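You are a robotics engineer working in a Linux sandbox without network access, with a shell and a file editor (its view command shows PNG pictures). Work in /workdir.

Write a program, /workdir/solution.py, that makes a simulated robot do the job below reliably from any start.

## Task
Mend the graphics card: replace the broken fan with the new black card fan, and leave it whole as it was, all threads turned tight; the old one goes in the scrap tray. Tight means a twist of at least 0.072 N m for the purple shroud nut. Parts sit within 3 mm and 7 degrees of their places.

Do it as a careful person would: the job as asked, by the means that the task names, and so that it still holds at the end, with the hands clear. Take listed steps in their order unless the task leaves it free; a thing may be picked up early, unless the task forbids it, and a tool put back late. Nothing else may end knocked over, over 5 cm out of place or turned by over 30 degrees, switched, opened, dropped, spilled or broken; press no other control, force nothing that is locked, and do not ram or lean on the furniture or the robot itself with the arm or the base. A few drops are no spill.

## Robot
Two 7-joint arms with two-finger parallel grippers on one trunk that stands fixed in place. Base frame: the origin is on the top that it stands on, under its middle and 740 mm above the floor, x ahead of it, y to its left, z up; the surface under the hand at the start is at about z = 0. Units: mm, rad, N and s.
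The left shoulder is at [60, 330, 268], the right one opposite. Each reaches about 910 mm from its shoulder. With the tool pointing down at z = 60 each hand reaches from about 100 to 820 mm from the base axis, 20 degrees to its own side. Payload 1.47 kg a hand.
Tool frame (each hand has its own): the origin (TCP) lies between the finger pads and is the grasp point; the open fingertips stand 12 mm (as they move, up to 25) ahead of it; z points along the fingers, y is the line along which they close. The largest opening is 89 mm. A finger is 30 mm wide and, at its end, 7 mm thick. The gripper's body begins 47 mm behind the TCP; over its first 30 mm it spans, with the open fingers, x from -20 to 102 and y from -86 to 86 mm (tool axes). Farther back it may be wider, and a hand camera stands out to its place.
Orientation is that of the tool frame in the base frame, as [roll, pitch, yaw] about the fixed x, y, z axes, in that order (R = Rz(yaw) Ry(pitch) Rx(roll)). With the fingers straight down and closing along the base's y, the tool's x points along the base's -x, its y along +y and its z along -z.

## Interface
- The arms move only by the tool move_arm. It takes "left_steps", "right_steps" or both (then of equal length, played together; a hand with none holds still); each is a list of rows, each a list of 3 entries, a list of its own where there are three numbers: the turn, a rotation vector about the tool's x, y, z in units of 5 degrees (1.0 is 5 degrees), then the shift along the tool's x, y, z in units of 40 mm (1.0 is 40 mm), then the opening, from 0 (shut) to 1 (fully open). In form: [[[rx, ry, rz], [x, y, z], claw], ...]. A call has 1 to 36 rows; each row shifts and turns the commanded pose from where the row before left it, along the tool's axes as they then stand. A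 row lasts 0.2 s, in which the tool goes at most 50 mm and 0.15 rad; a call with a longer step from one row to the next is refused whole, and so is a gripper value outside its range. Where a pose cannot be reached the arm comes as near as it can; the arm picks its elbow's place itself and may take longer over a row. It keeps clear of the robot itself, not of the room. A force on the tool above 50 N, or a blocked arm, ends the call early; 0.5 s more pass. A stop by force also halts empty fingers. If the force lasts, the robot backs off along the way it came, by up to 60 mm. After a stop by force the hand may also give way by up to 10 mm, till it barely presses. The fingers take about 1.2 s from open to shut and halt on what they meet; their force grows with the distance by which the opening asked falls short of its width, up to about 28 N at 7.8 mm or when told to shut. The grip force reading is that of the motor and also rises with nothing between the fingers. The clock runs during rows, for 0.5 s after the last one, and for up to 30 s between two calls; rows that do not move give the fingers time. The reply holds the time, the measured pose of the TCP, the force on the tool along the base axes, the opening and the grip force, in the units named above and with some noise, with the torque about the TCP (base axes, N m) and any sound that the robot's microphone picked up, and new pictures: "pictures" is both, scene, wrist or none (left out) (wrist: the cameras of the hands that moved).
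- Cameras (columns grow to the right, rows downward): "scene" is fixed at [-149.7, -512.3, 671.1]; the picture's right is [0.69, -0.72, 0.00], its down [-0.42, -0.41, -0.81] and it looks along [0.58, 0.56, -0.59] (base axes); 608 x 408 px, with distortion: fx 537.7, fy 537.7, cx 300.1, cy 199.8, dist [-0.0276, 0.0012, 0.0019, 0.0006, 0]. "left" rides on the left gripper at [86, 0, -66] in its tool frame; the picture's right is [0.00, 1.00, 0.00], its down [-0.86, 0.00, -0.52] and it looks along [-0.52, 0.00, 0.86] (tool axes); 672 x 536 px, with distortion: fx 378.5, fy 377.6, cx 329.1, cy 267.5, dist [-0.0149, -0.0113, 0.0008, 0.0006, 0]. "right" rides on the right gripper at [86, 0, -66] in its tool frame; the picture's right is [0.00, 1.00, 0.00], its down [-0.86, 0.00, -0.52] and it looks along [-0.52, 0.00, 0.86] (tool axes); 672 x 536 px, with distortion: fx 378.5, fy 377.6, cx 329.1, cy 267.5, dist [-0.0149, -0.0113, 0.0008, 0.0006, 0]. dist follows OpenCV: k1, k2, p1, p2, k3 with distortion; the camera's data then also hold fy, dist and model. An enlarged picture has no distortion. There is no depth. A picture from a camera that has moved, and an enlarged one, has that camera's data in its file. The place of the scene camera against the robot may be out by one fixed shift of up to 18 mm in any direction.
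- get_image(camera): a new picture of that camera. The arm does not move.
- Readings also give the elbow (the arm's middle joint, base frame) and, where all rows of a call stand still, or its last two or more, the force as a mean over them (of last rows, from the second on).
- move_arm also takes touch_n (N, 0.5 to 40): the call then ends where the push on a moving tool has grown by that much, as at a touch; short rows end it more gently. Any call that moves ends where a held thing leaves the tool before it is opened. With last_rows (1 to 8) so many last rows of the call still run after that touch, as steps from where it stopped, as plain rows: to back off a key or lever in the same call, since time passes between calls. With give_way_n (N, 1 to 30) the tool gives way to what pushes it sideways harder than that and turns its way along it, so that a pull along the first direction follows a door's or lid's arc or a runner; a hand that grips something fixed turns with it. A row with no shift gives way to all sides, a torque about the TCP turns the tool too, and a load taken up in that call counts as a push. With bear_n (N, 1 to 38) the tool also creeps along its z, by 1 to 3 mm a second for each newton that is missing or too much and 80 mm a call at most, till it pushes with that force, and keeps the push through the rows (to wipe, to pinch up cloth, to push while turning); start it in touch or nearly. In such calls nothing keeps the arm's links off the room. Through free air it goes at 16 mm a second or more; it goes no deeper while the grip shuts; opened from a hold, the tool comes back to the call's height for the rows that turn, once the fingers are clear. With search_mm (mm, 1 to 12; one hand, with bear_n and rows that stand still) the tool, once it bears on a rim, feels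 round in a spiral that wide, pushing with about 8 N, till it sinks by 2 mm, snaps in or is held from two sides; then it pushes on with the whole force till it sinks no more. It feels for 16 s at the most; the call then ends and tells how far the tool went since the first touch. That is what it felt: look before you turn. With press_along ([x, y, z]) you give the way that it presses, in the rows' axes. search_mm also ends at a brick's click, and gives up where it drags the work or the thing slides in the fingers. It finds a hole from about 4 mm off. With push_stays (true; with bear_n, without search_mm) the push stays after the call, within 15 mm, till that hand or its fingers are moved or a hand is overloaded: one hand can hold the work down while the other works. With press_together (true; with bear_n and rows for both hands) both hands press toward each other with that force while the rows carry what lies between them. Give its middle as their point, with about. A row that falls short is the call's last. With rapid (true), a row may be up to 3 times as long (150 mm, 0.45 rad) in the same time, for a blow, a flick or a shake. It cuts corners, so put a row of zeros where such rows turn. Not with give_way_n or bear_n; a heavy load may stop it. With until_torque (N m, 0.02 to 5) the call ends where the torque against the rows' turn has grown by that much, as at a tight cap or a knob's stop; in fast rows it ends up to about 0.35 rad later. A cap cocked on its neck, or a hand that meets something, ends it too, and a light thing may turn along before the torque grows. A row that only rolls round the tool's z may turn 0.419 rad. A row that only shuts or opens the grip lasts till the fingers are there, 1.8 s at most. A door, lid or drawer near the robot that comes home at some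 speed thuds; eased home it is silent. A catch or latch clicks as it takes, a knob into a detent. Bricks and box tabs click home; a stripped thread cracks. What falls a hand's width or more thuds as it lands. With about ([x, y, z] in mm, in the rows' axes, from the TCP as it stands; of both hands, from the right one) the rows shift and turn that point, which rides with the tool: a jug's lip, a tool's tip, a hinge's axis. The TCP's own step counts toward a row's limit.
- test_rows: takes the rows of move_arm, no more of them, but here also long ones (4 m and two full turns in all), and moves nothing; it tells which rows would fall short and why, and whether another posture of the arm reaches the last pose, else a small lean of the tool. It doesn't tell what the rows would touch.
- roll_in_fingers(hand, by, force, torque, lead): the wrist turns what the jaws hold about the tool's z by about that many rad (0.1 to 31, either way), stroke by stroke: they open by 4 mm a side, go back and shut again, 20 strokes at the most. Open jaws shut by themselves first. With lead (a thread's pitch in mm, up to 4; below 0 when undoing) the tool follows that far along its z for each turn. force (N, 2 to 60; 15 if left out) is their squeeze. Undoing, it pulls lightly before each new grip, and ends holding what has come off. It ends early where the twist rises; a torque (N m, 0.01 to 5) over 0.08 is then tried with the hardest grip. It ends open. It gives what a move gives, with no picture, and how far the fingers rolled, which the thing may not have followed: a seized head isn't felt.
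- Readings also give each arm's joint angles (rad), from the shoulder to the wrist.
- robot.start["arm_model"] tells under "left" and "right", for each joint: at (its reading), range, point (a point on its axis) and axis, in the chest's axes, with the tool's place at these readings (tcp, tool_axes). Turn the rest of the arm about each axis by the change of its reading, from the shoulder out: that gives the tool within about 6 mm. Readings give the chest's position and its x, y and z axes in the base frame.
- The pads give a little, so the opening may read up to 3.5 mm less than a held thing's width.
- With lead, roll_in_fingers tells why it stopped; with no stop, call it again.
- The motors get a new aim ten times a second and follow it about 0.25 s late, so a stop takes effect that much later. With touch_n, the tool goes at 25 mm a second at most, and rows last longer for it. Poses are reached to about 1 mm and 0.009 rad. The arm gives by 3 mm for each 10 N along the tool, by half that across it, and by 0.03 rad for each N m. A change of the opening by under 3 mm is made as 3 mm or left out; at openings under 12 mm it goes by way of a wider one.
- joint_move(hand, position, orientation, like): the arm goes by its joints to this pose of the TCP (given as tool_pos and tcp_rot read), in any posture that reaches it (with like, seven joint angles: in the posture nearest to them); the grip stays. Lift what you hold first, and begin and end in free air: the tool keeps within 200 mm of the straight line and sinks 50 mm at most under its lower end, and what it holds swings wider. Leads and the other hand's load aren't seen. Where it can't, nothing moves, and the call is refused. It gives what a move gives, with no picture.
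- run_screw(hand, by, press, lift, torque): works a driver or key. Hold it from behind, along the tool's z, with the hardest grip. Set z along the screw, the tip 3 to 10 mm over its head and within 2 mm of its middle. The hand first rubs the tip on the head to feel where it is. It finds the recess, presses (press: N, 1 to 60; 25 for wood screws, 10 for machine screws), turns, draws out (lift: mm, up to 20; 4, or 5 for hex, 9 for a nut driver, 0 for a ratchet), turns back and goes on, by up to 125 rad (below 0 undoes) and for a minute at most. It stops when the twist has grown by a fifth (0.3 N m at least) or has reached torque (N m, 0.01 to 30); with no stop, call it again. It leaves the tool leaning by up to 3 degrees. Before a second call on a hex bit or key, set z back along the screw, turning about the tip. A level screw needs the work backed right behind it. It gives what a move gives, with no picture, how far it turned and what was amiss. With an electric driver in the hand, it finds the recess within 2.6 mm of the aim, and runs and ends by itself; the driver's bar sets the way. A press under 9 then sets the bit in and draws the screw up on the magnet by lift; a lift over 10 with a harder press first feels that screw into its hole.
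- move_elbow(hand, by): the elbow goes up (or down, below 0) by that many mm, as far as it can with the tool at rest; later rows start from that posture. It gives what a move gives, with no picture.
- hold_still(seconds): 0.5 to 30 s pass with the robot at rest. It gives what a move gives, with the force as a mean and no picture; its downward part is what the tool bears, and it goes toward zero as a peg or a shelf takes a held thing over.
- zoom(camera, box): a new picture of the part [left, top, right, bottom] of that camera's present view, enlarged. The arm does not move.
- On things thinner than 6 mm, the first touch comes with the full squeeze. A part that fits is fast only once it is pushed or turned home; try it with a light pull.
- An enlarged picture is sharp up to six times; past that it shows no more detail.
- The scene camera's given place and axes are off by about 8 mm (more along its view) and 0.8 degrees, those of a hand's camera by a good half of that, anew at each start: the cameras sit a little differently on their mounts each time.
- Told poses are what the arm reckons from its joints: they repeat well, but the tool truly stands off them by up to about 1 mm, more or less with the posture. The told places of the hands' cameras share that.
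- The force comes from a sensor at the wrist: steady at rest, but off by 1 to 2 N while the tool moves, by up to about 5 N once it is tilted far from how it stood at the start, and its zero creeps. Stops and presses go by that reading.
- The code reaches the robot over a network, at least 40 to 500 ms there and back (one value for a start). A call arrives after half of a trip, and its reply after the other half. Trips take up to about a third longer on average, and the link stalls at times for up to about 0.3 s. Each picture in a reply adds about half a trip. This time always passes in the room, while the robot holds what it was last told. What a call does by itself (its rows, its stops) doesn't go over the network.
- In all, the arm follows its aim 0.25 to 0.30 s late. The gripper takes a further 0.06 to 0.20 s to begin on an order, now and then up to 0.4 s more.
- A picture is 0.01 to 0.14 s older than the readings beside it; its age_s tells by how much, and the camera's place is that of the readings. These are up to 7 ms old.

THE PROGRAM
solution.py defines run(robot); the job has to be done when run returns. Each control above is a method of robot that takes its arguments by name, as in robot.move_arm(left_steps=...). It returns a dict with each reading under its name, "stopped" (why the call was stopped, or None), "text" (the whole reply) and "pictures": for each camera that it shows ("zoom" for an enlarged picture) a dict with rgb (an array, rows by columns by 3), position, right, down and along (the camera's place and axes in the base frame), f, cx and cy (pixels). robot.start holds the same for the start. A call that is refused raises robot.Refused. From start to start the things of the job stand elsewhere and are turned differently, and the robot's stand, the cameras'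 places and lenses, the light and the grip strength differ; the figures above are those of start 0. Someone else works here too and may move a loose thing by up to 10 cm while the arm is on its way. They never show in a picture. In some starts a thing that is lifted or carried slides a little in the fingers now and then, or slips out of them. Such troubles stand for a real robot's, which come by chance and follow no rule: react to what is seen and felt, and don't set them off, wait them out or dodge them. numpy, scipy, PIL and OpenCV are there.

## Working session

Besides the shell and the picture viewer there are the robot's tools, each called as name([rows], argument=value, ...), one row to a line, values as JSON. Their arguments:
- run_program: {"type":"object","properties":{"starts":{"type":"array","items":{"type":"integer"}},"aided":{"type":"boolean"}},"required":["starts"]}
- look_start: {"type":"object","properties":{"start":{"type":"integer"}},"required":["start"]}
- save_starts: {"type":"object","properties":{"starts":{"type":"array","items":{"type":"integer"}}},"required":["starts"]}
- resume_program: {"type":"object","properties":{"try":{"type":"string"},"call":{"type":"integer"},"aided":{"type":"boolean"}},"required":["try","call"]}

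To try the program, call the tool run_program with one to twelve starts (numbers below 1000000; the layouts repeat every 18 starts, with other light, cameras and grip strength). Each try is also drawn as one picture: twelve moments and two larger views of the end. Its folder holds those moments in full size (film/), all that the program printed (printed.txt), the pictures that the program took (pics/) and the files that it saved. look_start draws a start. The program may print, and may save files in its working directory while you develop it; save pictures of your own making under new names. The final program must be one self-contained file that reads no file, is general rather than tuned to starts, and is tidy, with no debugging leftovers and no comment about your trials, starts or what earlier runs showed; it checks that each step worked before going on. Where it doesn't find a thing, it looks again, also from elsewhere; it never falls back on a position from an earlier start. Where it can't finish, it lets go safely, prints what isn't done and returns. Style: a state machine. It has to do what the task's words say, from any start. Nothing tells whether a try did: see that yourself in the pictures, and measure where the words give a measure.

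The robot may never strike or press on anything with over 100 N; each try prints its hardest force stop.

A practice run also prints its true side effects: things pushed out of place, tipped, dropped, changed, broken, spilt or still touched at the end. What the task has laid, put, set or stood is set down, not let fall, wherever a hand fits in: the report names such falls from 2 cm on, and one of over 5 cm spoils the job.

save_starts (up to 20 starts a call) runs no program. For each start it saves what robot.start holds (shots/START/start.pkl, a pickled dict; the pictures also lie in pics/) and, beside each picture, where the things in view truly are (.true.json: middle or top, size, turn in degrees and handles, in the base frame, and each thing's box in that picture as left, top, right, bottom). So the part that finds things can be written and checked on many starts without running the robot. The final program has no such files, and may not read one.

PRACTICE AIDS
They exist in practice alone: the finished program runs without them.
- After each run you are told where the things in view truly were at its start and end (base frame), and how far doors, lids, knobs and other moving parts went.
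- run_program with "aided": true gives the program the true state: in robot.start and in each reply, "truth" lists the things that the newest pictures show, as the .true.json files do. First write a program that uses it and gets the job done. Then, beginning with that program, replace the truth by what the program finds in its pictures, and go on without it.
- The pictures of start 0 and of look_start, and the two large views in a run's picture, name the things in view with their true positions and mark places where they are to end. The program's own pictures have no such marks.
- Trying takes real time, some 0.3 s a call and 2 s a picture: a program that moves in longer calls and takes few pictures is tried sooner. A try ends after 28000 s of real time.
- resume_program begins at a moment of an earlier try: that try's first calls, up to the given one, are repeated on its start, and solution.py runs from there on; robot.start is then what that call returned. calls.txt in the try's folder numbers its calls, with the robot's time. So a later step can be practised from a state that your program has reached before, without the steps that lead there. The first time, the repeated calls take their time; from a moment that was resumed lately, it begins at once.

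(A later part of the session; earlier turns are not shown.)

```bash
cd /workdir; ls; cat dev/base.py; echo ------; sed -n '/^def run/,$p' solution.py; ls runs; cat tmp/mont.py
```

```text
dev
pics
runs
shots
solution.py
start0
tmp
import numpy as np, cv2, pickle
from scipy.spatial.transform import Rotation as Rot

def rpy(r): return Rot.from_euler('xyz', r).as_matrix()
def Rz(a): return Rot.from_euler('z', a).as_matrix()
def Ry(a): return Rot.from_euler('y', a).as_matrix()
DOWN = np.diag([-1., 1., -1.])
def brief(r, side):
    other = 'left' if side=='right' else 'right'
    return ' | '.join(l for l in r['text'].split('\n') if not l.startswith(other) and not l.startswith('chest') and 'elbow' not in l).replace(side+'_','')
def tru(r, key):
    for t in r.get('truth', []):
        if t['name'].endswith(key) and 'centre' in t: print('    T', t['name'], t['centre'], t['yaw'], t['tilt'], t['foot_top_z'])

class Arm:
    def __init__(s, robot, side, st):
        s.r, s.side, s.st = robot, side, st
        s.claw = min(1, st['last'][side+'_opening']/89)
        s.sync()
    def sync(s): s.cp, s.cR = s.p, s.R
    @property
    def last(s): return s.st['last']
    @property
    def p(s): return np.array(s.last[s.side+'_tool_pos'], float)
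    @property
    def R(s): return rpy(s.last[s.side+'_tcp_rot'])
    def rows(s, p, R, claw, step=40., turn=0.14):
        p0, R0 = s.cp, s.cR
        rv = Rot.from_matrix(R0.T@R).as_rotvec()
        n = int(max(1, np.ceil(np.linalg.norm(p-p0)/step), np.ceil(np.linalg.norm(rv)/turn)))
        out = []
        for i in range(n):
            Ri = R0@Rot.from_rotvec(rv*i/n).as_matrix()
            out.append([list(rv/n/np.radians(5)), list(Ri.T@(p-p0)/n/40), claw])
        return out
    def call(s, rows, **k):
        rows=[[[float(v) for v in a],[float(v) for v in b],float(c)] for a,b,c in rows]
        r = s.r.move_arm(**{s.side+'_steps': rows}, **k)
        s.st['last'] = r
        return r
    def go(s, p, R=None, claw=None, step=40., pad=0, turn=.14, **k):
        if claw is not None: s.claw = claw
        R = s.cR if R is None else R
        p=np.array(p,float)
        rows=s.rows(p, R, s.claw, step, turn)+[[[0,0,0],[0,0,0],s.claw]]*pad
        for i in range(0,len(rows),36):
            r = s.call(rows[i:i+36], **k)
            if r['stopped']: break
        if r['stopped'] or 'bear_n' in k:
            if 'bear_n' in k or 'measured one' in r['stopped']: s.sync()
            else:
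                d=p-s.cp; n=np.linalg.norm(d)
                s.cp=s.cp+d*np.dot(s.p-s.cp,d)/max(n*n,1e-9); s.cR=R if 'until_torque' not in k else s.R
        else: s.cp, s.cR = p, R
        print(s.side,'go', np.round(p,1), k, '->', s.p, np.round(Rot.from_matrix(R.T@s.R).as_rotvec(),3), 'F', r.get(s.side+'_mean force',r[s.side+'_contact_force']), r[s.side+'_moment'], 'op', r[s.side+'_opening'], r[s.side+'_gripper_force'], r['stopped'], 't', r['clock'])
        return r
    def grip(s, mm):
        s.claw=mm/89
        r=s.call([[[0,0,0],[0,0,0],s.claw]])
        print('grip',mm,brief(r,s.side)); return r
    def do(s, name, **k):
        r = getattr(s.r, name)(**k)
        s.st['last'] = r
        if name!='hold_still': s.sync()
        print(name, k, '\n   ', brief(r, s.side))
        return r

def shot(robot,key=None,*boxes):
    r=robot.get_image(camera='right')
    if key: tru(r,key)
    for b in boxes: robot.zoom(camera='right',box=b)
------
def run(robot):
    st={'last':robot.start}
    A=Arm(robot,'right',st); L=Arm(robot,'left',st)
    data=[]
    things={}
    def pic(tag,arm=A):
        r=robot.get_image(camera=arm.side)
        for t in r.get('truth',[]):
            if 'centre' in t: things[(t['name'],t['centre'][2]<10)]=t
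        data.append((tag,arm.p,arm.R,r['pictures'][arm.side],r.get('truth')))
        return r
    def zoomat(tag,P,half):
        c=data_last[0]
        d=np.array(P)-c['position']; z=d@c['along']
        u=c['cx']+c['f']*(d@c['right'])/z; v=c['cy']+c['f']*(d@c['down'])/z
        b=[int(u-half*1.25),int(v-half),int(u+half*1.25),int(v+half)]
        if b[0]<0 or b[1]<0 or b[2]>672 or b[3]>536: return
        r=robot.zoom(camera='right',box=b)
        data.append((tag,A.p,A.R,r['pictures']['zoom'],P))
    L.go(L.p+[0,0,40]); L.go([300,420,380],DOWN)
    A.go(A.p+[0,0,40])
    Rv=Ry(np.radians(31))@DOWN
    for c in ([250,-50,450],[250,-250,450]):
        A.go(np.array(c)-Rv@np.array([86,0,-66]),Rv,pad=2); pic('survey')
    C=np.array(things[('twin fan card',False)]['centre'],float)
    A.go([290,-150,330],DOWN)
    fan=things.get(('black card fan',True))
    print('card',C,'fan',fan)
    if fan:
        F=np.array(fan['centre'],float)
        for arm in (A,L):
            for k in range(4):
                yaw=(np.radians(fan['yaw'])+k*np.pi/2+np.pi)%(2*np.pi)-np.pi
                R=Rz(yaw)@DOWN
                rows=[[list(Rot.from_matrix(arm.cR.T@R).as_rotvec()/np.radians(5)),[0,0,0],1],[[0,0,0],list(R.T@(np.array([F[0],F[1],200])-arm.cp)/40),1],[[0,0,0],[0,0,(200-26)/40],1]]
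                rows=[[[float(v) for v in a],[float(v) for v in b],c] for a,b,c in rows]
                print(arm.side,round(np.degrees(yaw)),robot.test_rows(**{arm.side+'_steps':rows})['text'])
    A.go([C[0],C[1],200],DOWN)
    for dx,dy,z,yaw,tilt in ((0,0,150,0,0),(0,0,110,0,0),(0,0,150,.6,0),(0,0,150,-.8,0),(0,0,150,-1.57,0),(0,0,150,-2.3,0),(40,0,130,0,31)):
        A.go([C[0]+dx,C[1]+dy,z],Rz(yaw)@Ry(np.radians(tilt))@DOWN,pad=2)
        data_last=[pic('cal')['pictures']['right']]
        if z==150 and yaw in (0,-1.57) or yaw==-2.3:
          for a in (-21,21):
            for b in (-76,76): zoomat('nut',[C[0]+a,C[1]+b,58],45)
    A.go([C[0],C[1],200],DOWN)
    pickle.dump((C,things,data),open('data.pkl','wb'))
002_start0
003_start0
004_start0
005_start0
006_start0
007_start0
008_start0
009_start0
010_start0
011_start0
012_start1
012_start12
012_start15
012_start16
012_start17
012_start3
012_start4
012_start5
012_start6
012_start7
012_start8
012_start9
import sys
from PIL import Image, ImageDraw
def mont(fs,out,cols=3,scale=1.0):
    ims=[Image.open(f).convert('RGB') for f in fs]
    w=int(max(i.width for i in ims)*scale);h=int(max(i.height for i in ims)*scale)
    rows=(len(ims)+cols-1)//cols
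    W=Image.new('RGB',(w*min(cols,len(ims)),h*rows))
    for k,i in enumerate(ims):
        i=i.resize((int(i.width*scale),int(i.height*scale)),Image.LANCZOS)
        ImageDraw.Draw(i).text((4,4),'/'.join(fs[k].split('/')[-3::2]),fill=(255,255,0))
        W.paste(i,((k%cols)*w,(k//cols)*h))
    W.save(out)
if __name__=='__main__':
    mont(sys.argv[4:],sys.argv[1],int(sys.argv[2]),float(sys.argv[3]))
```

```bash
cd /workdir; ls runs/012_start1 runs/012_start1/pics | head -80; python3 -c "
import pickle
C,things,data=pickle.load(open('runs/012_start1/data.pkl','rb'))
print(C)
for k,t in things.items(): print(k,t)
for d in data: print(d[0],d[1],{k:(v if k!='rgb' else v.shape) for k,v in d[3].items()} if d[0]=='survey' else '')
s=pickle.load(open('shots/1/start.pkl','rb'))
print(s.keys()); print(s['arm_model'])
"
```

```text
runs/012_start1:
calls.txt
data.pkl
film
film.png
pics
printed.txt
solution.py

runs/012_start1/pics:
000_left.json
000_left.png
000_right.json
000_right.png
000_scene.json
000_scene.png
006_right.json
006_right.png
008_right.json
008_right.png
021_right.json
021_right.png
022_zoom.json
022_zoom.png
023_zoom.json
023_zoom.png
024_zoom.json
024_zoom.png
025_zoom.json
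025_zoom.png
028_right.json
028_right.png
030_right.json
030_right.png
033_right.json
033_right.png
035_right.json
035_right.png
036_zoom.json
036_zoom.png
037_zoom.json
037_zoom.png
038_zoom.json
038_zoom.png
039_zoom.json
039_zoom.png
042_right.json
042_right.png
043_zoom.json
043_zoom.png
044_zoom.json
044_zoom.png
045_zoom.json
045_zoom.png
046_zoom.json
046_zoom.png
048_right.json
048_right.png
[230. -50.  34.]
('black card fan', False) {'name': 'black card fan', 'centre': [230.0, -14.0, 36.0], 'size': [50.0, 50.0, 12.0], 'yaw': -90.0, 'tilt': 0, 'foot_top_z': [30.0, 42.0]}
('black card fan', True) {'name': 'black card fan', 'centre': [178.0, -225.0, 6.0], 'size': [50.0, 50.0, 12.0], 'yaw': 173.0, 'tilt': 0, 'foot_top_z': [0.0, 12.0]}
('white fan shroud', False) {'name': 'white fan shroud', 'centre': [230.0, -50.0, 45.0], 'size': [168.0, 58.0, 20.0], 'yaw': -90.0, 'tilt': 0, 'foot_top_z': [35.0, 54.0]}
('purple shroud nut', False) {'name': 'purple shroud nut', 'centre': [251.0, -126.0, 52.0], 'size': [16.0, 16.0, 13.0], 'yaw': -90.0, 'tilt': 0, 'foot_top_z': [45.0, 58.0]}
('broken fan', False) {'name': 'broken fan', 'centre': [230.0, -86.0, 36.0], 'size': [50.0, 50.0, 12.0], 'yaw': -90.0, 'tilt': 0, 'foot_top_z': [30.0, 42.0]}
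('twin fan card', False) {'name': 'twin fan card', 'centre': [230.0, -50.0, 34.0], 'size': [180.0, 69.0, 40.0], 'yaw': -90.0, 'tilt': 0, 'foot_top_z': [14.0, 54.0]}
('blue controller card', False) {'name': 'blue controller card', 'centre': [290.0, 413.0, 36.0], 'size': [14.0, 92.0, 62.0], 'yaw': -90.0, 'tilt': 3, 'foot_top_z': [5.0, 67.0]}
('graphics card leaflet', False) {'name': 'graphics card leaflet', 'centre': [482.0, 67.0, 133.0], 'size': [420.0, 193.0, 265.0], 'yaw': -86.0, 'tilt': 0, 'foot_top_z': [0.0, 265.0]}
('white air filter', False) {'name': 'white air filter', 'centre': [265.0, 510.0, 35.0], 'size': [76.0, 5.0, 60.0], 'yaw': -90.0, 'tilt': 0, 'foot_top_z': [5.0, 65.0]}
('black cage fan', False) {'name': 'black cage fan', 'centre': [190.0, 465.0, 22.0], 'size': [40.0, 20.0, 44.0], 'yaw': -90.0, 'tilt': 0, 'foot_top_z': [0.0, 44.0]}
('yellow backup module', False) {'name': 'yellow backup module', 'centre': [180.0, 395.0, 20.0], 'size': [30.0, 16.0, 40.0], 'yaw': -90.0, 'tilt': 0, 'foot_top_z': [0.0, 40.0]}
('scrap tray', False) {'name': 'scrap tray', 'centre': [215.0, 180.0, 12.0], 'size': [120.0, 110.0, 24.0], 'yaw': -90.0, 'tilt': 0, 'foot_top_z': [0.0, 24.0]}
survey [289.6 -50.  349.3] {'position': array([250. , -50.6, 450.8]), 'right': array([-0.0054,  1.    ,  0.0049]), 'down': array([1.    , 0.0054, 0.0078]), 'along': array([ 0.0077,  0.0049, -1.    ]), 'f': 378.5, 'cx': 329.1, 'cy': 267.5, 'fy': 377.6, 'dist': array([-0.0149, -0.0113,  0.0008,  0.0006,  0.    ]), 'model': 'radial', 'age_s': 0.099, 'rgb': (536, 672, 3)}
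survey [ 289.9 -250.1  349.2] {'position': array([ 250.8, -250.1,  450.3]), 'right': array([1.e-04, 1.e+00, 1.e-03]), 'down': array([ 1.0e+00, -1.0e-04,  3.4e-03]), 'along': array([ 0.0034,  0.001 , -1.    ]), 'f': 378.5, 'cx': 329.1, 'cy': 267.5, 'fy': 377.6, 'dist': array([-0.0149, -0.0113,  0.0008,  0.0006,  0.    ]), 'model': 'radial', 'age_s': 0.095, 'rgb': (536, 672, 3)}
cal [229.7 -49.9 150. ] 
nut [229.7 -49.9 150. ] 
nut [229.7 -49.9 150. ] 
nut [229.7 -49.9 150. ] 
nut [229.7 -49.9 150. ] 
cal [229.5 -50.3 110.3] 
cal [230.  -49.7 149.8] 
cal [230.2 -49.6 149.8] 
cal [230.  -49.8 149.5] 
nut [230.  -49.8 149.5] 
nut [230.  -49.8 149.5] 
nut [230.  -49.8 149.5] 
nut [230.  -49.8 149.5] 
cal [229.8 -49.8 149.7] 
nut [229.8 -49.8 149.7] 
nut [229.8 -49.8 149.7] 
nut [229.8 -49.8 149.7] 
nut [229.8 -49.8 149.7] 
cal [270.5 -49.9 130.1] 
dict_keys(['stopped', 'text', 'clock', 'left_tool_pos', 'left_tcp_rot', 'left_contact_force', 'left_moment', 'left_opening', 'left_gripper_force', 'left_joint angles', 'left_elbow', 'right_tool_pos', 'right_tcp_rot', 'right_contact_force', 'right_moment', 'right_opening', 'right_gripper_force', 'right_joint angles', 'right_elbow', 'chest position', 'chest axes', 'pictures', 'arm_model'])
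{'left': {'at': [0.85382, -0.28449, -0.19565, 2.14414, -0.05725, 1.27706, -2.45865], 'range': [[-3.05433, 3.05433], [-2.02458, 2.05949], [-3.05433, 3.05433], [-0.05236, 3.15905], [-3.05433, 3.05433], [-1.65806, 3.10669], [-3.05433, 3.05433]], 'point': [[60.0, 330.0, 0.0], [60.0, 330.0, 0.0], [6.0, 392.0, 281.3], [46.1, 361.4, 295.7], [320.7, 144.0, 270.7], [320.7, 144.0, 270.7], [379.8, 96.1, 173.7]], 'axis': [[0.0, 0.0, -1.0], [0.7538, 0.6571, 0.0], [0.1844, -0.2115, -0.9598], [0.6168, 0.7852, -0.0545], [-0.7429, 0.6037, 0.2893], [0.6307, 0.776, 0.0003], [-0.0004, 0.0, 1.0]], 'slides': [False, False, False, False, False, False, False], 'tcp': [379.8, 96.1, 23.9], 'tool_axes': [[-1.0, -0.0005, -0.0004], [-0.0005, 1.0, 0.0], [0.0004, 0.0, -1.0]]}, 'right': {'at': [1.51355, -0.80285, -0.91019, 2.07747, -0.60441, 1.61897, -2.39285], 'range': [[-3.05433, 3.05433], [-2.02458, 2.05949], [-3.05433, 3.05433], [-0.05236, 3.15905], [-3.05433, 3.05433], [-1.65806, 3.10669], [-3.05433, 3.05433]], 'point': [[60.0, -330.0, 0.0], [60.0, -330.0, 0.0], [47.9, -540.4, 203.6], [90.6, -520.5, 226.7], [368.6, -321.6, 307.1], [368.6, -321.6, 307.1], [424.2, -269.7, 210.2]], 'axis': [[0.0, 0.0, 1.0], [-0.9984, 0.0572, 0.0], [-0.0412, -0.7182, 0.6947], [-0.5812, 0.5828, 0.568], [0.7306, 0.681, 0.0488], [-0.6819, 0.7315, 0.0005], [0.0001, 0.0008, -1.0]], 'slides': [False, False, False, False, False, False, False], 'tcp': [424.2, -269.5, 60.4], 'tool_axes': [[-1.0, -0.0016, -0.0001], [-0.0016, 1.0, 0.0008], [0.0001, 0.0008, -1.0]]}}
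```

```bash
cd /workdir; python3 -c "
import pickle,numpy as np,cv2
from PIL import Image
ims=[]
for s in (1,3,4,5,7,8):
    C,things,data=pickle.load(open(f'runs/012_start{s}/data.pkl','rb'))
    ims.append(np.hstack([d[3]['rgb'] for d in data if d[0]=='survey']))
W=np.vstack([np.hstack(ims[i:i+2]) for i in range(0,6,2)])
Image.fromarray(W).resize((W.shape[1]*2//3,W.shape[0]*2//3),Image.LANCZOS).save('tmp/a.png')
"
```

```text
(no output)
```

View /workdir/tmp/a.png

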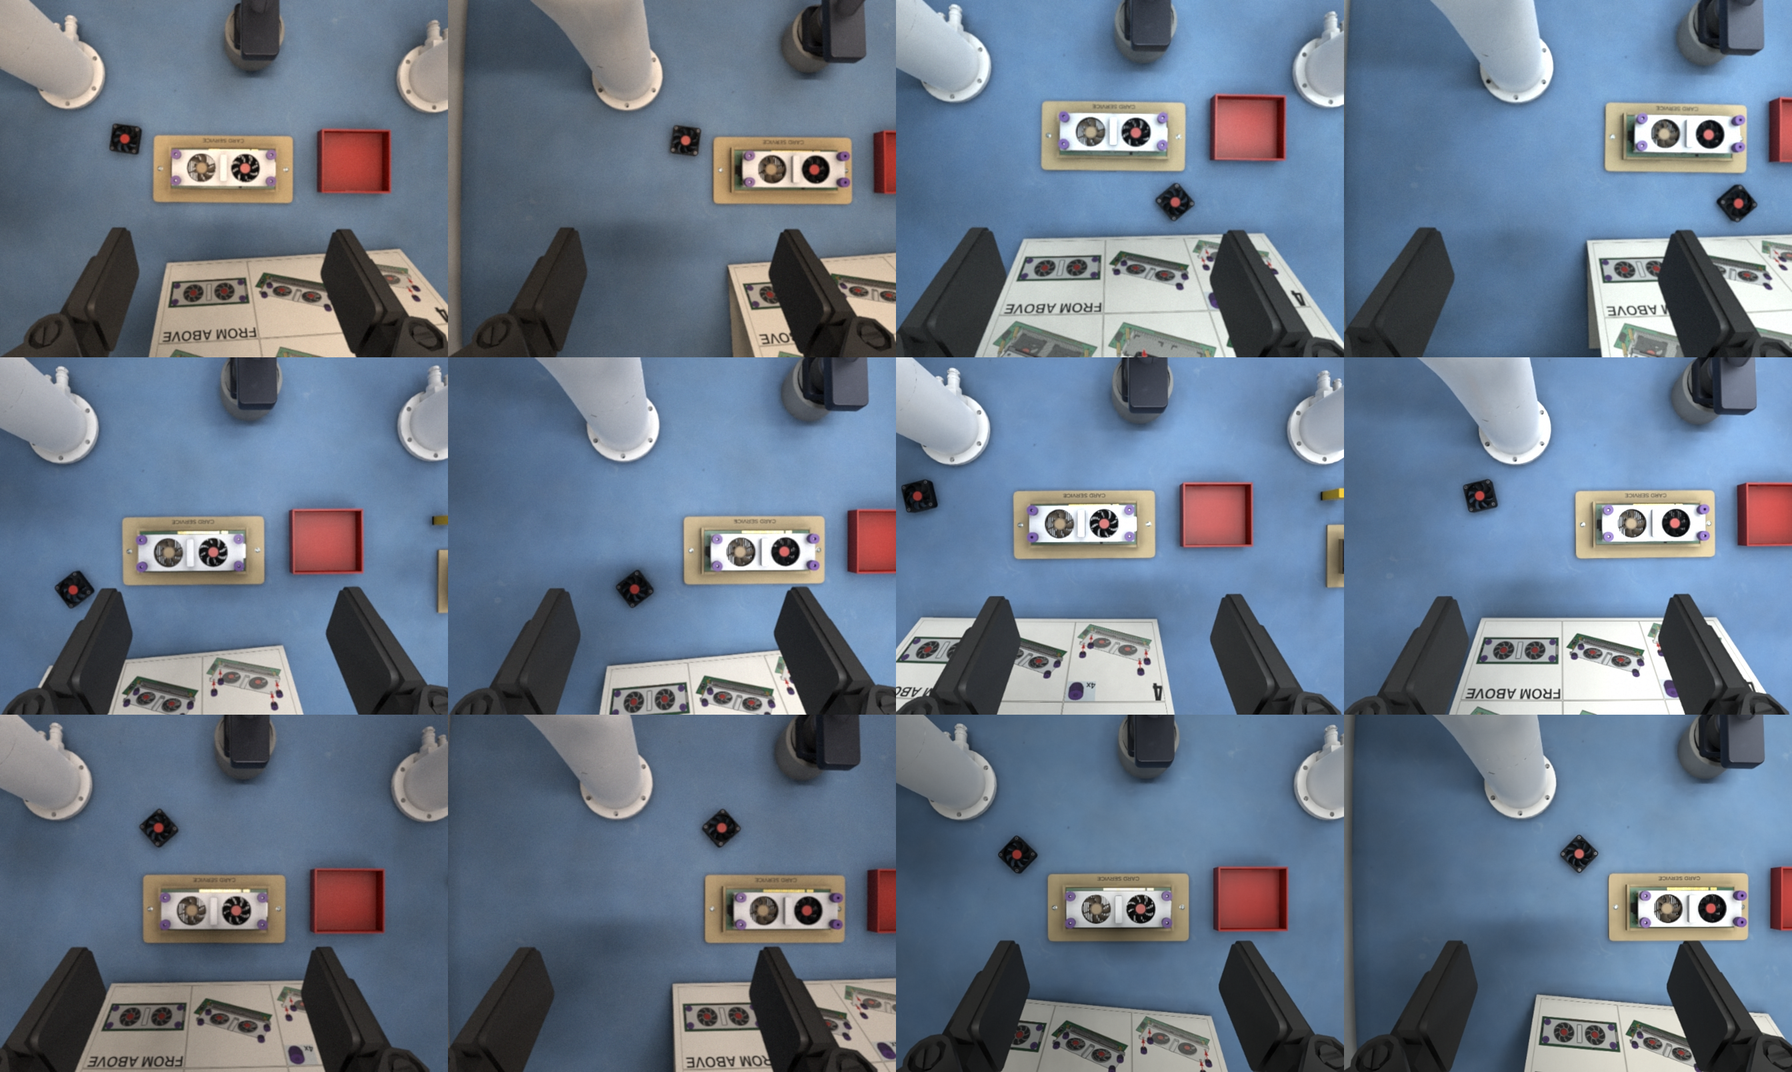

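```bash
cd /workdir; python3 -c "
import pickle,numpy as np,cv2
from PIL import Image
C,things,data=pickle.load(open(f'runs/012_start1/data.pkl','rb'))
ims=[d[3]['rgb'] for d in data if d[0]=='cal']
z=[cv2.resize(d[3]['rgb'],(672,536)) for d in data if d[0]=='nut']
ims+=z[:2]
W=np.vstack([np.hstack(ims[i:i+3]) for i in range(0,9,3)])
Image.fromarray(W).save('tmp/a.png')
"
```

```text
(no output)
```

View /workdir/tmp/a.png

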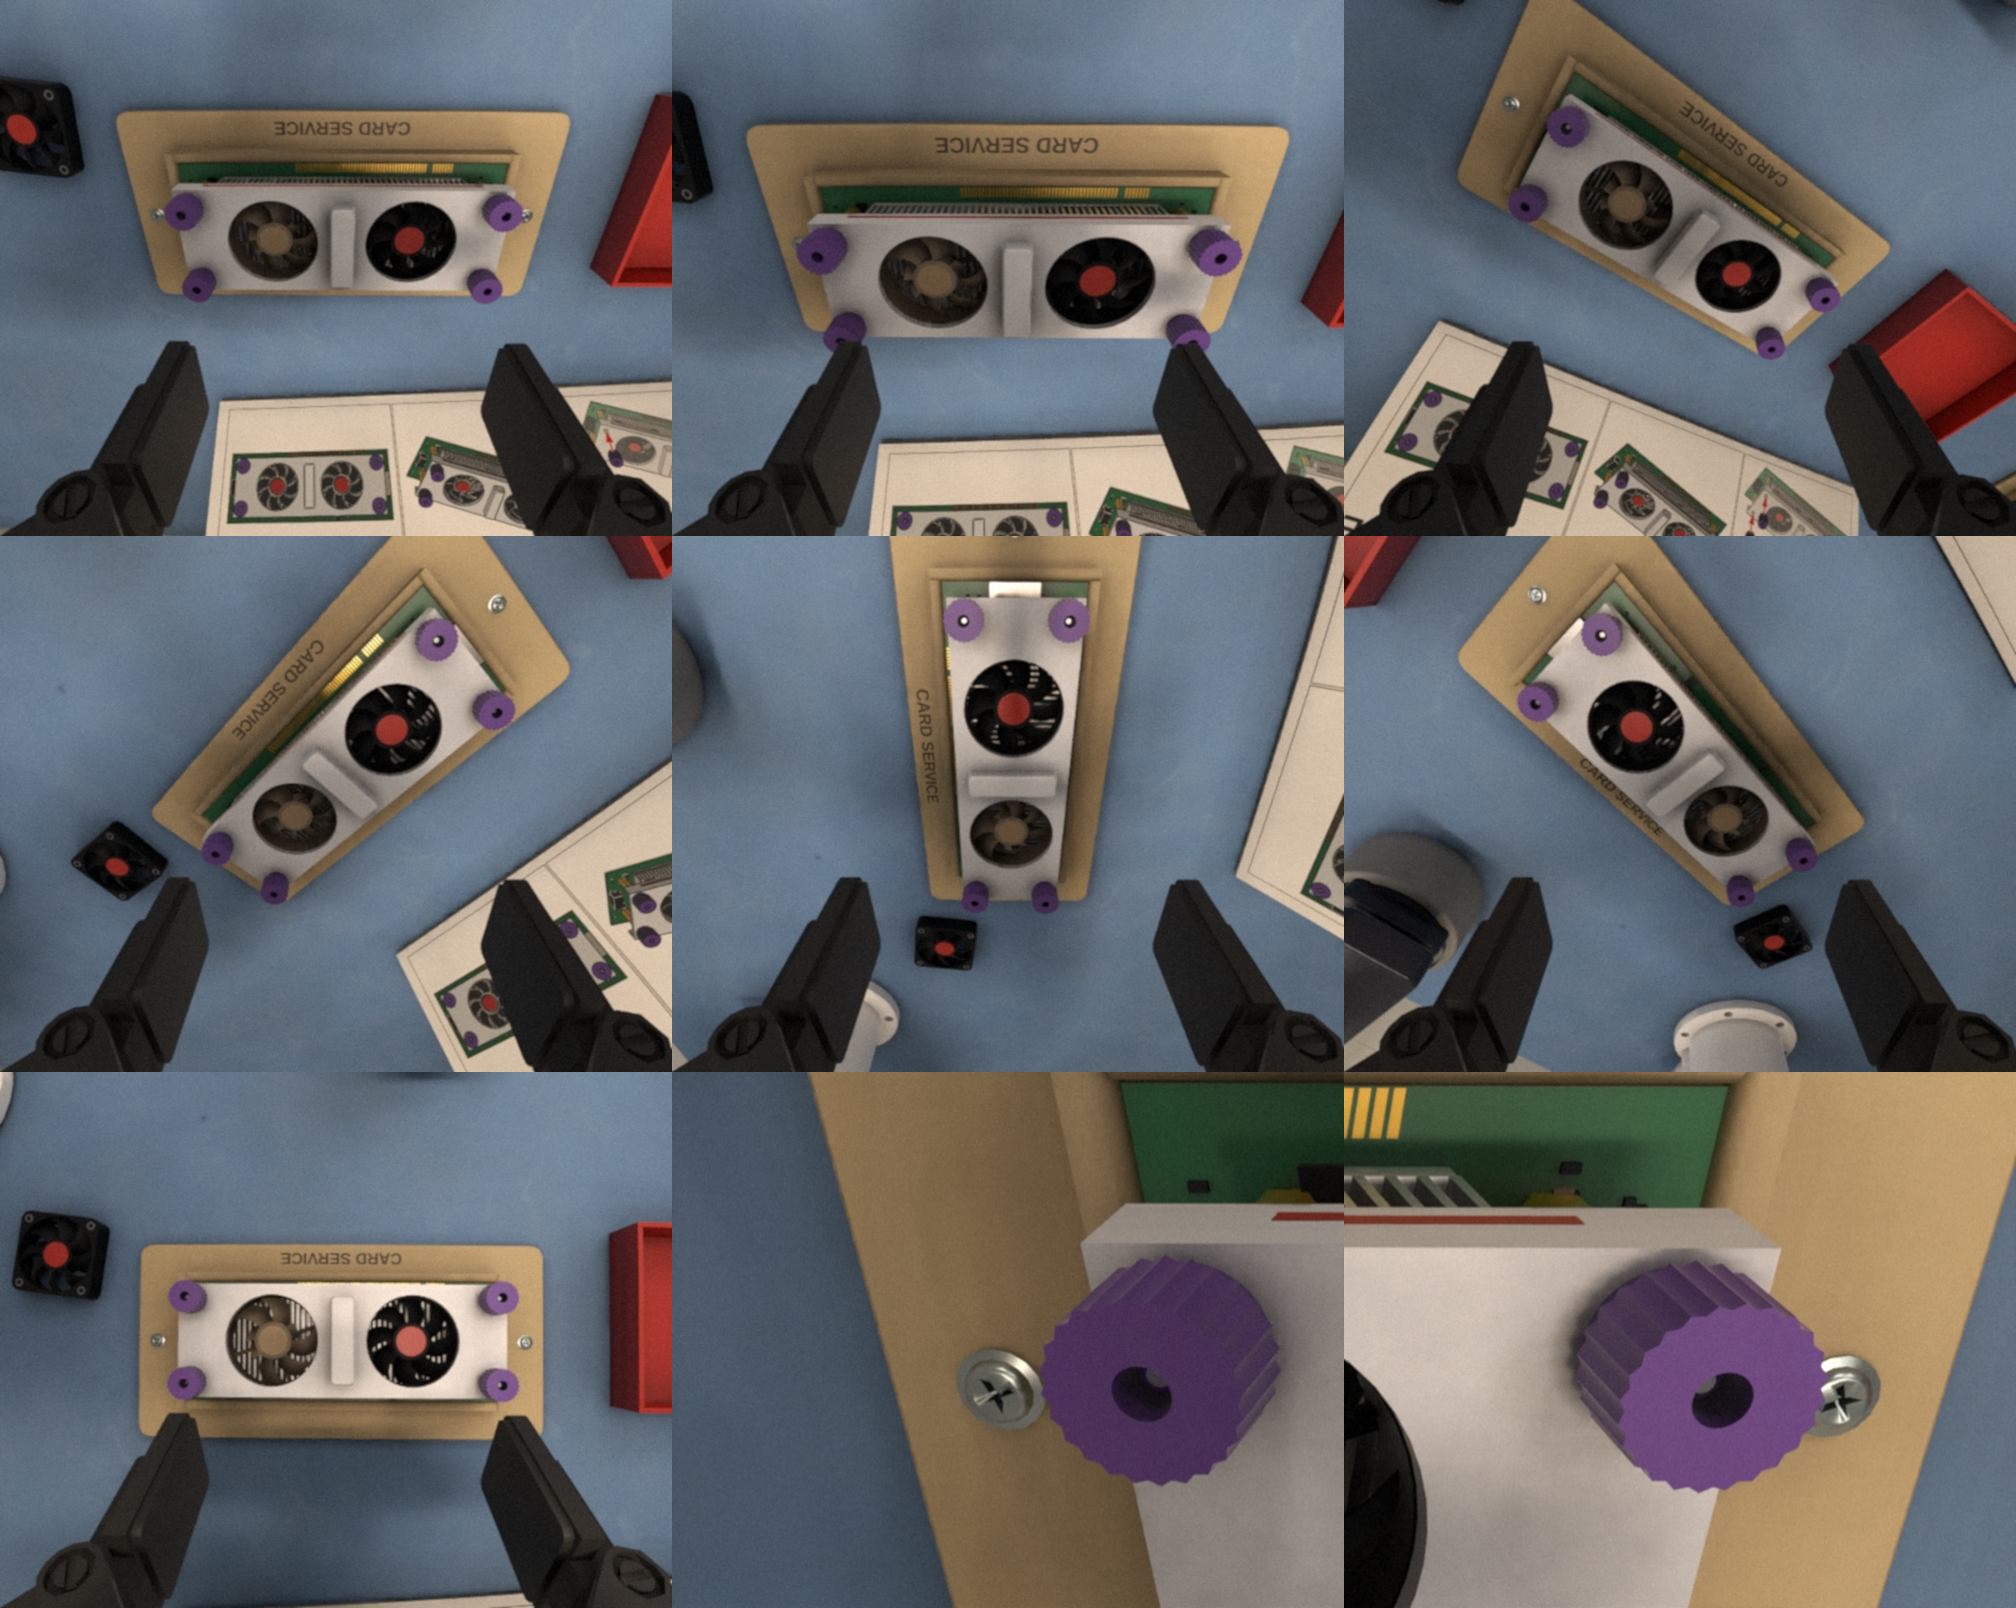

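```bash
cd /workdir; cat > dev/kin.py <<'EOF'
import numpy as np
from scipy.spatial.transform import Rotation as Rot
class Chain:
    def __init__(s, start, side):
        m=start['arm_model'][side]
        Rc=np.array(start['chest axes']).T; pc=np.array(start['chest position'])
        s.q0=np.array(m['at']); s.lim=np.array(m['range'])
        s.pt=np.array(m['point'])@Rc.T+pc
        s.ax=np.array(m['axis'])@Rc.T; s.ax/=np.linalg.norm(s.ax,axis=1)[:,None]
        s.tcp=Rc@np.array(m['tcp'])+pc; s.R0=Rc@np.array(m['tool_axes']).T
    def fk(s,q):
        R=np.eye(3); t=np.zeros(3); P=[];A=[]
        Ts=Rot.from_rotvec(s.ax*(np.array(q)-s.q0)[:,None]).as_matrix()
        for p,a,T in zip(s.pt,s.ax,Ts):
            P.append(R@p+t); A.append(R@a)
            t=t+R@(p-T@p); R=R@T
        return R@s.tcp+t,R@s.R0,np.array(P),np.array(A)
    def ik(s,p,R,like,w=np.array([.05,.05,1,.05,1,.05,.01])):
        q=np.array(like,float)
        for i in range(80):
            pp,RR,P,A=s.fk(q)
            e=np.r_[(p-pp)/300,Rot.from_matrix(R@RR.T).as_rotvec()]
            J=np.vstack([np.cross(A,pp-P).T/300,A.T])
            k=1e-2 if i<50 else 0
            d=np.linalg.solve(J.T@J+np.diag(k*w+1e-3),J.T@e+k*w*(like-q))
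            q=np.clip(q+d*min(1,.4/max(abs(d).max(),1e-9)),s.lim[:,0]+.02,s.lim[:,1]-.02)
        return q,np.linalg.norm(e)*300
EOF
python3 -c "
import sys; sys.path.insert(0,'dev')
from kin import *; import pickle
np.set_printoptions(precision=2,suppress=True,linewidth=150)
for n in range(18):
    s=pickle.load(open(f'shots/{n}/start.pkl','rb'))
    print(n,np.array(s['right_joint angles']),np.array(s['left_joint angles']),s['right_tool_pos'],s['left_tool_pos'],s['pictures']['scene']['position'])
c=Chain(s,'right'); print(c.fk(s['right_joint angles'])[0],s['right_tool_pos']); print(c.fk(np.zeros(7)))
c=Chain(s,'left'); print(c.fk(np.zeros(7)))
"; grep -n "joint" runs/012_start6/printed.txt | head -3; head -c 1500 runs/012_start6/calls.txt
```

```text
0 [ 1.24 -0.83 -0.74  2.32 -0.52  1.51 -2.42] [ 0.7  -0.16  0.    2.04  0.    1.26 -2.44] [374.4, -271.3, 294.9] [387.9, 50.6, 287.7] [-149.7 -512.3  671.1]
1 [ 1.51 -0.8  -0.91  2.08 -0.6   1.62 -2.39] [ 0.85 -0.28 -0.2   2.14 -0.06  1.28 -2.46] [424.2, -269.4, 328.3] [379.9, 96.1, 291.9] [ -69.9 -451.   793.2]
2 [ 0.91 -0.33 -0.26  2.14 -0.09  1.32 -2.45] [ 0.65 -0.41 -0.28  2.19 -0.11  1.35 -2.73] [376.1, -108.8, 305.2] [406.8, 220.2, 311.6] [-164.4 -348.4  764.8]
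3 [ 1.38 -0.77 -0.9   1.98 -0.58  1.68 -2.57] [ 0.86 -0.4  -0.23  2.05 -0.09  1.48 -2.49] [433.9, -330.2, 355.8] [366.9, 136.5, 356.1] [-158.1 -443.8  850.3]
4 [ 1.28 -0.75 -0.74  2.23 -0.48  1.52 -2.42] [ 0.85 -0.28 -0.18  1.95 -0.05  1.47 -2.46] [386.8, -254.2, 312.5] [380.2, 96.1, 358.6] [-57.1 -44.8 897.6]
5 [ 1.26 -0.81 -0.73  2.27 -0.51  1.54 -2.42] [ 0.49  0.09  0.17  1.75 -0.02  1.3  -2.48] [377.9, -266.2, 308.4] [462.0, 24.6, 293.3] [ 26.8  76.1 924.2]
6 [-0.85 -0.48  0.7   2.22  0.31  1.32  2.85] [ 1.17 -0.23 -0.65  2.07 -0.14  1.26 -2.56] [433.0, -330.4, 282.8] [440.6, 141.9, 283.9] [-92.2 141.  931.1]
7 [ 1.07 -0.49 -0.42  2.19 -0.19  1.41 -2.41] [ 0.86 -0.29 -0.21  2.16 -0.07  1.27 -2.46] [361.5, -150.8, 322.3] [378.6, 100.2, 289.1] [ -37.2 -405.2  728.5]
8 [ 1.42 -0.5  -0.88  2.21 -0.39  1.3  -2.42] [ 1.07 -0.48 -0.41  2.15 -0.19  1.44 -2.41] [422.2, -189.1, 270.4] [361.8, 148.6, 332.8] [ -71.8 -431.4  734.9]
9 [ 1.16 -0.92 -0.62  2.22 -0.49  1.72 -2.47] [ 0.53  0.2   0.21  1.64 -0.04  1.31 -2.39] [344.7, -309.4, 350.3] [462.1, -22.0, 283.2] [-106.5  305.1  691. ]
10 [ 0.53 -0.08  0.    1.99  0.    1.23 -2.61] [ 1.46 -0.65 -0.84  2.12 -0.47  1.5  -2.37] [451.5, -101.2, 277.1] [410.7, 214.4, 319.0] [ -57.8 -261.4  758.5]
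11 [ 0.76 -0.27 -0.11  2.14 -0.03  1.27 -2.47] [ 1.46 -0.61 -0.87  2.15 -0.46  1.43 -2.38] [380.9, -90.2, 289.8] [415.1, 205.2, 301.5] [-114.2 -240.7  771. ]
12 [ 1.25 -0.81 -0.73  2.27 -0.5   1.54 -2.42] [ 0.26  0.09  0.32  1.59 -0.03  1.46 -2.56] [376.6, -268.6, 309.0] [486.1, 62.8, 348.1] [-82.  234.7 766.9]
13 [-0.78 -0.58  0.47  2.29  0.26  1.39  2.71] [ 0.57 -0.12  0.16  1.94  0.02  1.32 -2.42] [386.1, -386.6, 304.7] [390.2, 30.9, 308.6] [   1.5 -608.2  673.9]
14 [ 1.25 -0.89 -0.67  2.2  -0.51  1.69 -2.42] [ 0.81 -0.21 -0.12  2.03 -0.03  1.33 -2.44] [360.0, -290.3, 344.9] [385.4, 70.6, 310.6] [-192.5 -490.2  716.2]
15 [ 1.44 -0.43 -0.88  2.15 -0.34  1.29 -2.44] [ 1.05 -0.34 -0.37  2.03 -0.12  1.43 -2.42] [429.8, -171.7, 278.8] [376.7, 107.9, 340.9] [-299.6  328.9  663.9]
16 [ 1.24 -0.82 -0.73  2.3  -0.51  1.53 -2.42] [ 0.7  -0.2  -0.02  1.89 -0.    1.45 -2.46] [374.9, -271.3, 302.1] [386.5, 66.3, 353.0] [ -88.9 -415.2  757.7]
17 [ 1.33 -0.68 -0.78  2.21 -0.46  1.47 -2.42] [ 0.9  -0.15 -0.39  2.08 -0.06  1.21 -2.61] [399.2, -234.4, 306.3] [444.6, 129.6, 269.7] [  7.5 -70.8 921.7]
[ 399.17 -234.47  306.16] [399.2, -234.4, 306.3]
(array([ -40.93, -330.08, 1149.94]), array([[-1.,  0., -0.],
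       [-0., -1., -0.],
       [-0., -0.,  1.]]), array([[  60.13, -329.98,  267.8 ],
       [  60.13, -329.98,  267.8 ],
       [  60.13, -330.  ,  560.83],
       [ 112.67, -329.94,  560.8 ],
       [  35.16, -330.01,  903.22],
       [  35.16, -330.01,  903.22],
       [ -40.9 , -330.06, 1000.14]]), array([[ 0.,  0.,  1.],
       [-0.,  1.,  0.],
       [-0., -0.,  1.],
       [-0.,  1., -0.],
       [-0.,  0.,  1.],
       [-0.,  1.,  0.],
       [-0., -0.,  1.]]))
(array([ -41.17,  329.99, 1150.12]), array([[-1.,  0., -0.],
       [-0., -1., -0.],
       [-0., -0.,  1.]]), array([[  59.87,  330.02,  267.8 ],
       [  59.87,  330.02,  267.8 ],
       [  59.88,  330.04,  560.85],
       [ 112.33,  330.06,  560.82],
       [  34.84,  330.07,  903.35],
       [  34.84,  330.07,  903.35],
       [ -41.18,  329.98, 1000.32]]), array([[ 0.,  0., -1.],
       [-0.,  1.,  0.],
       [ 0.,  0., -1.],
       [-0.,  1.,  0.],
       [ 0., -0., -1.],
       [-0.,  1., -0.],
       [ 0.,  0., -1.]]))
1 0.8 s move_arm
2 3.9 s move_arm
3 4.8 s move_arm
4 7.4 s move_arm
5 7.5 s get_image
6 9.7 s move_arm
7 9.8 s get_image
8 11.9 s move_arm
9 12.0 s test_rows
10 12.1 s test_rows
11 12.2 s test_rows
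12 12.4 s test_rows
13 12.5 s test_rows
14 12.6 s test_rows
15 12.7 s test_rows
16 12.8 s test_rows
17 13.9 s move_arm
18 14.8 s move_arm
19 14.9 s get_image
20 15.1 s zoom
21 15.3 s zoom
22 16.2 s move_arm
23 16.3 s get_image
24 18.1 s move_arm
25 18.2 s get_image
26 20.5 s move_arm
27 20.6 s get_image
28 21.6 s move_arm
29 21.7 s get_image
30 21.9 s zoom
31 22.1 s zoom
32 23.0 s move_arm
33 23.1 s get_image
34 23.3 s zoom
35 23.5 s zoom
36 25.8 s move_arm
37 25.9 s get_image
38 26.9 s move_arm
```

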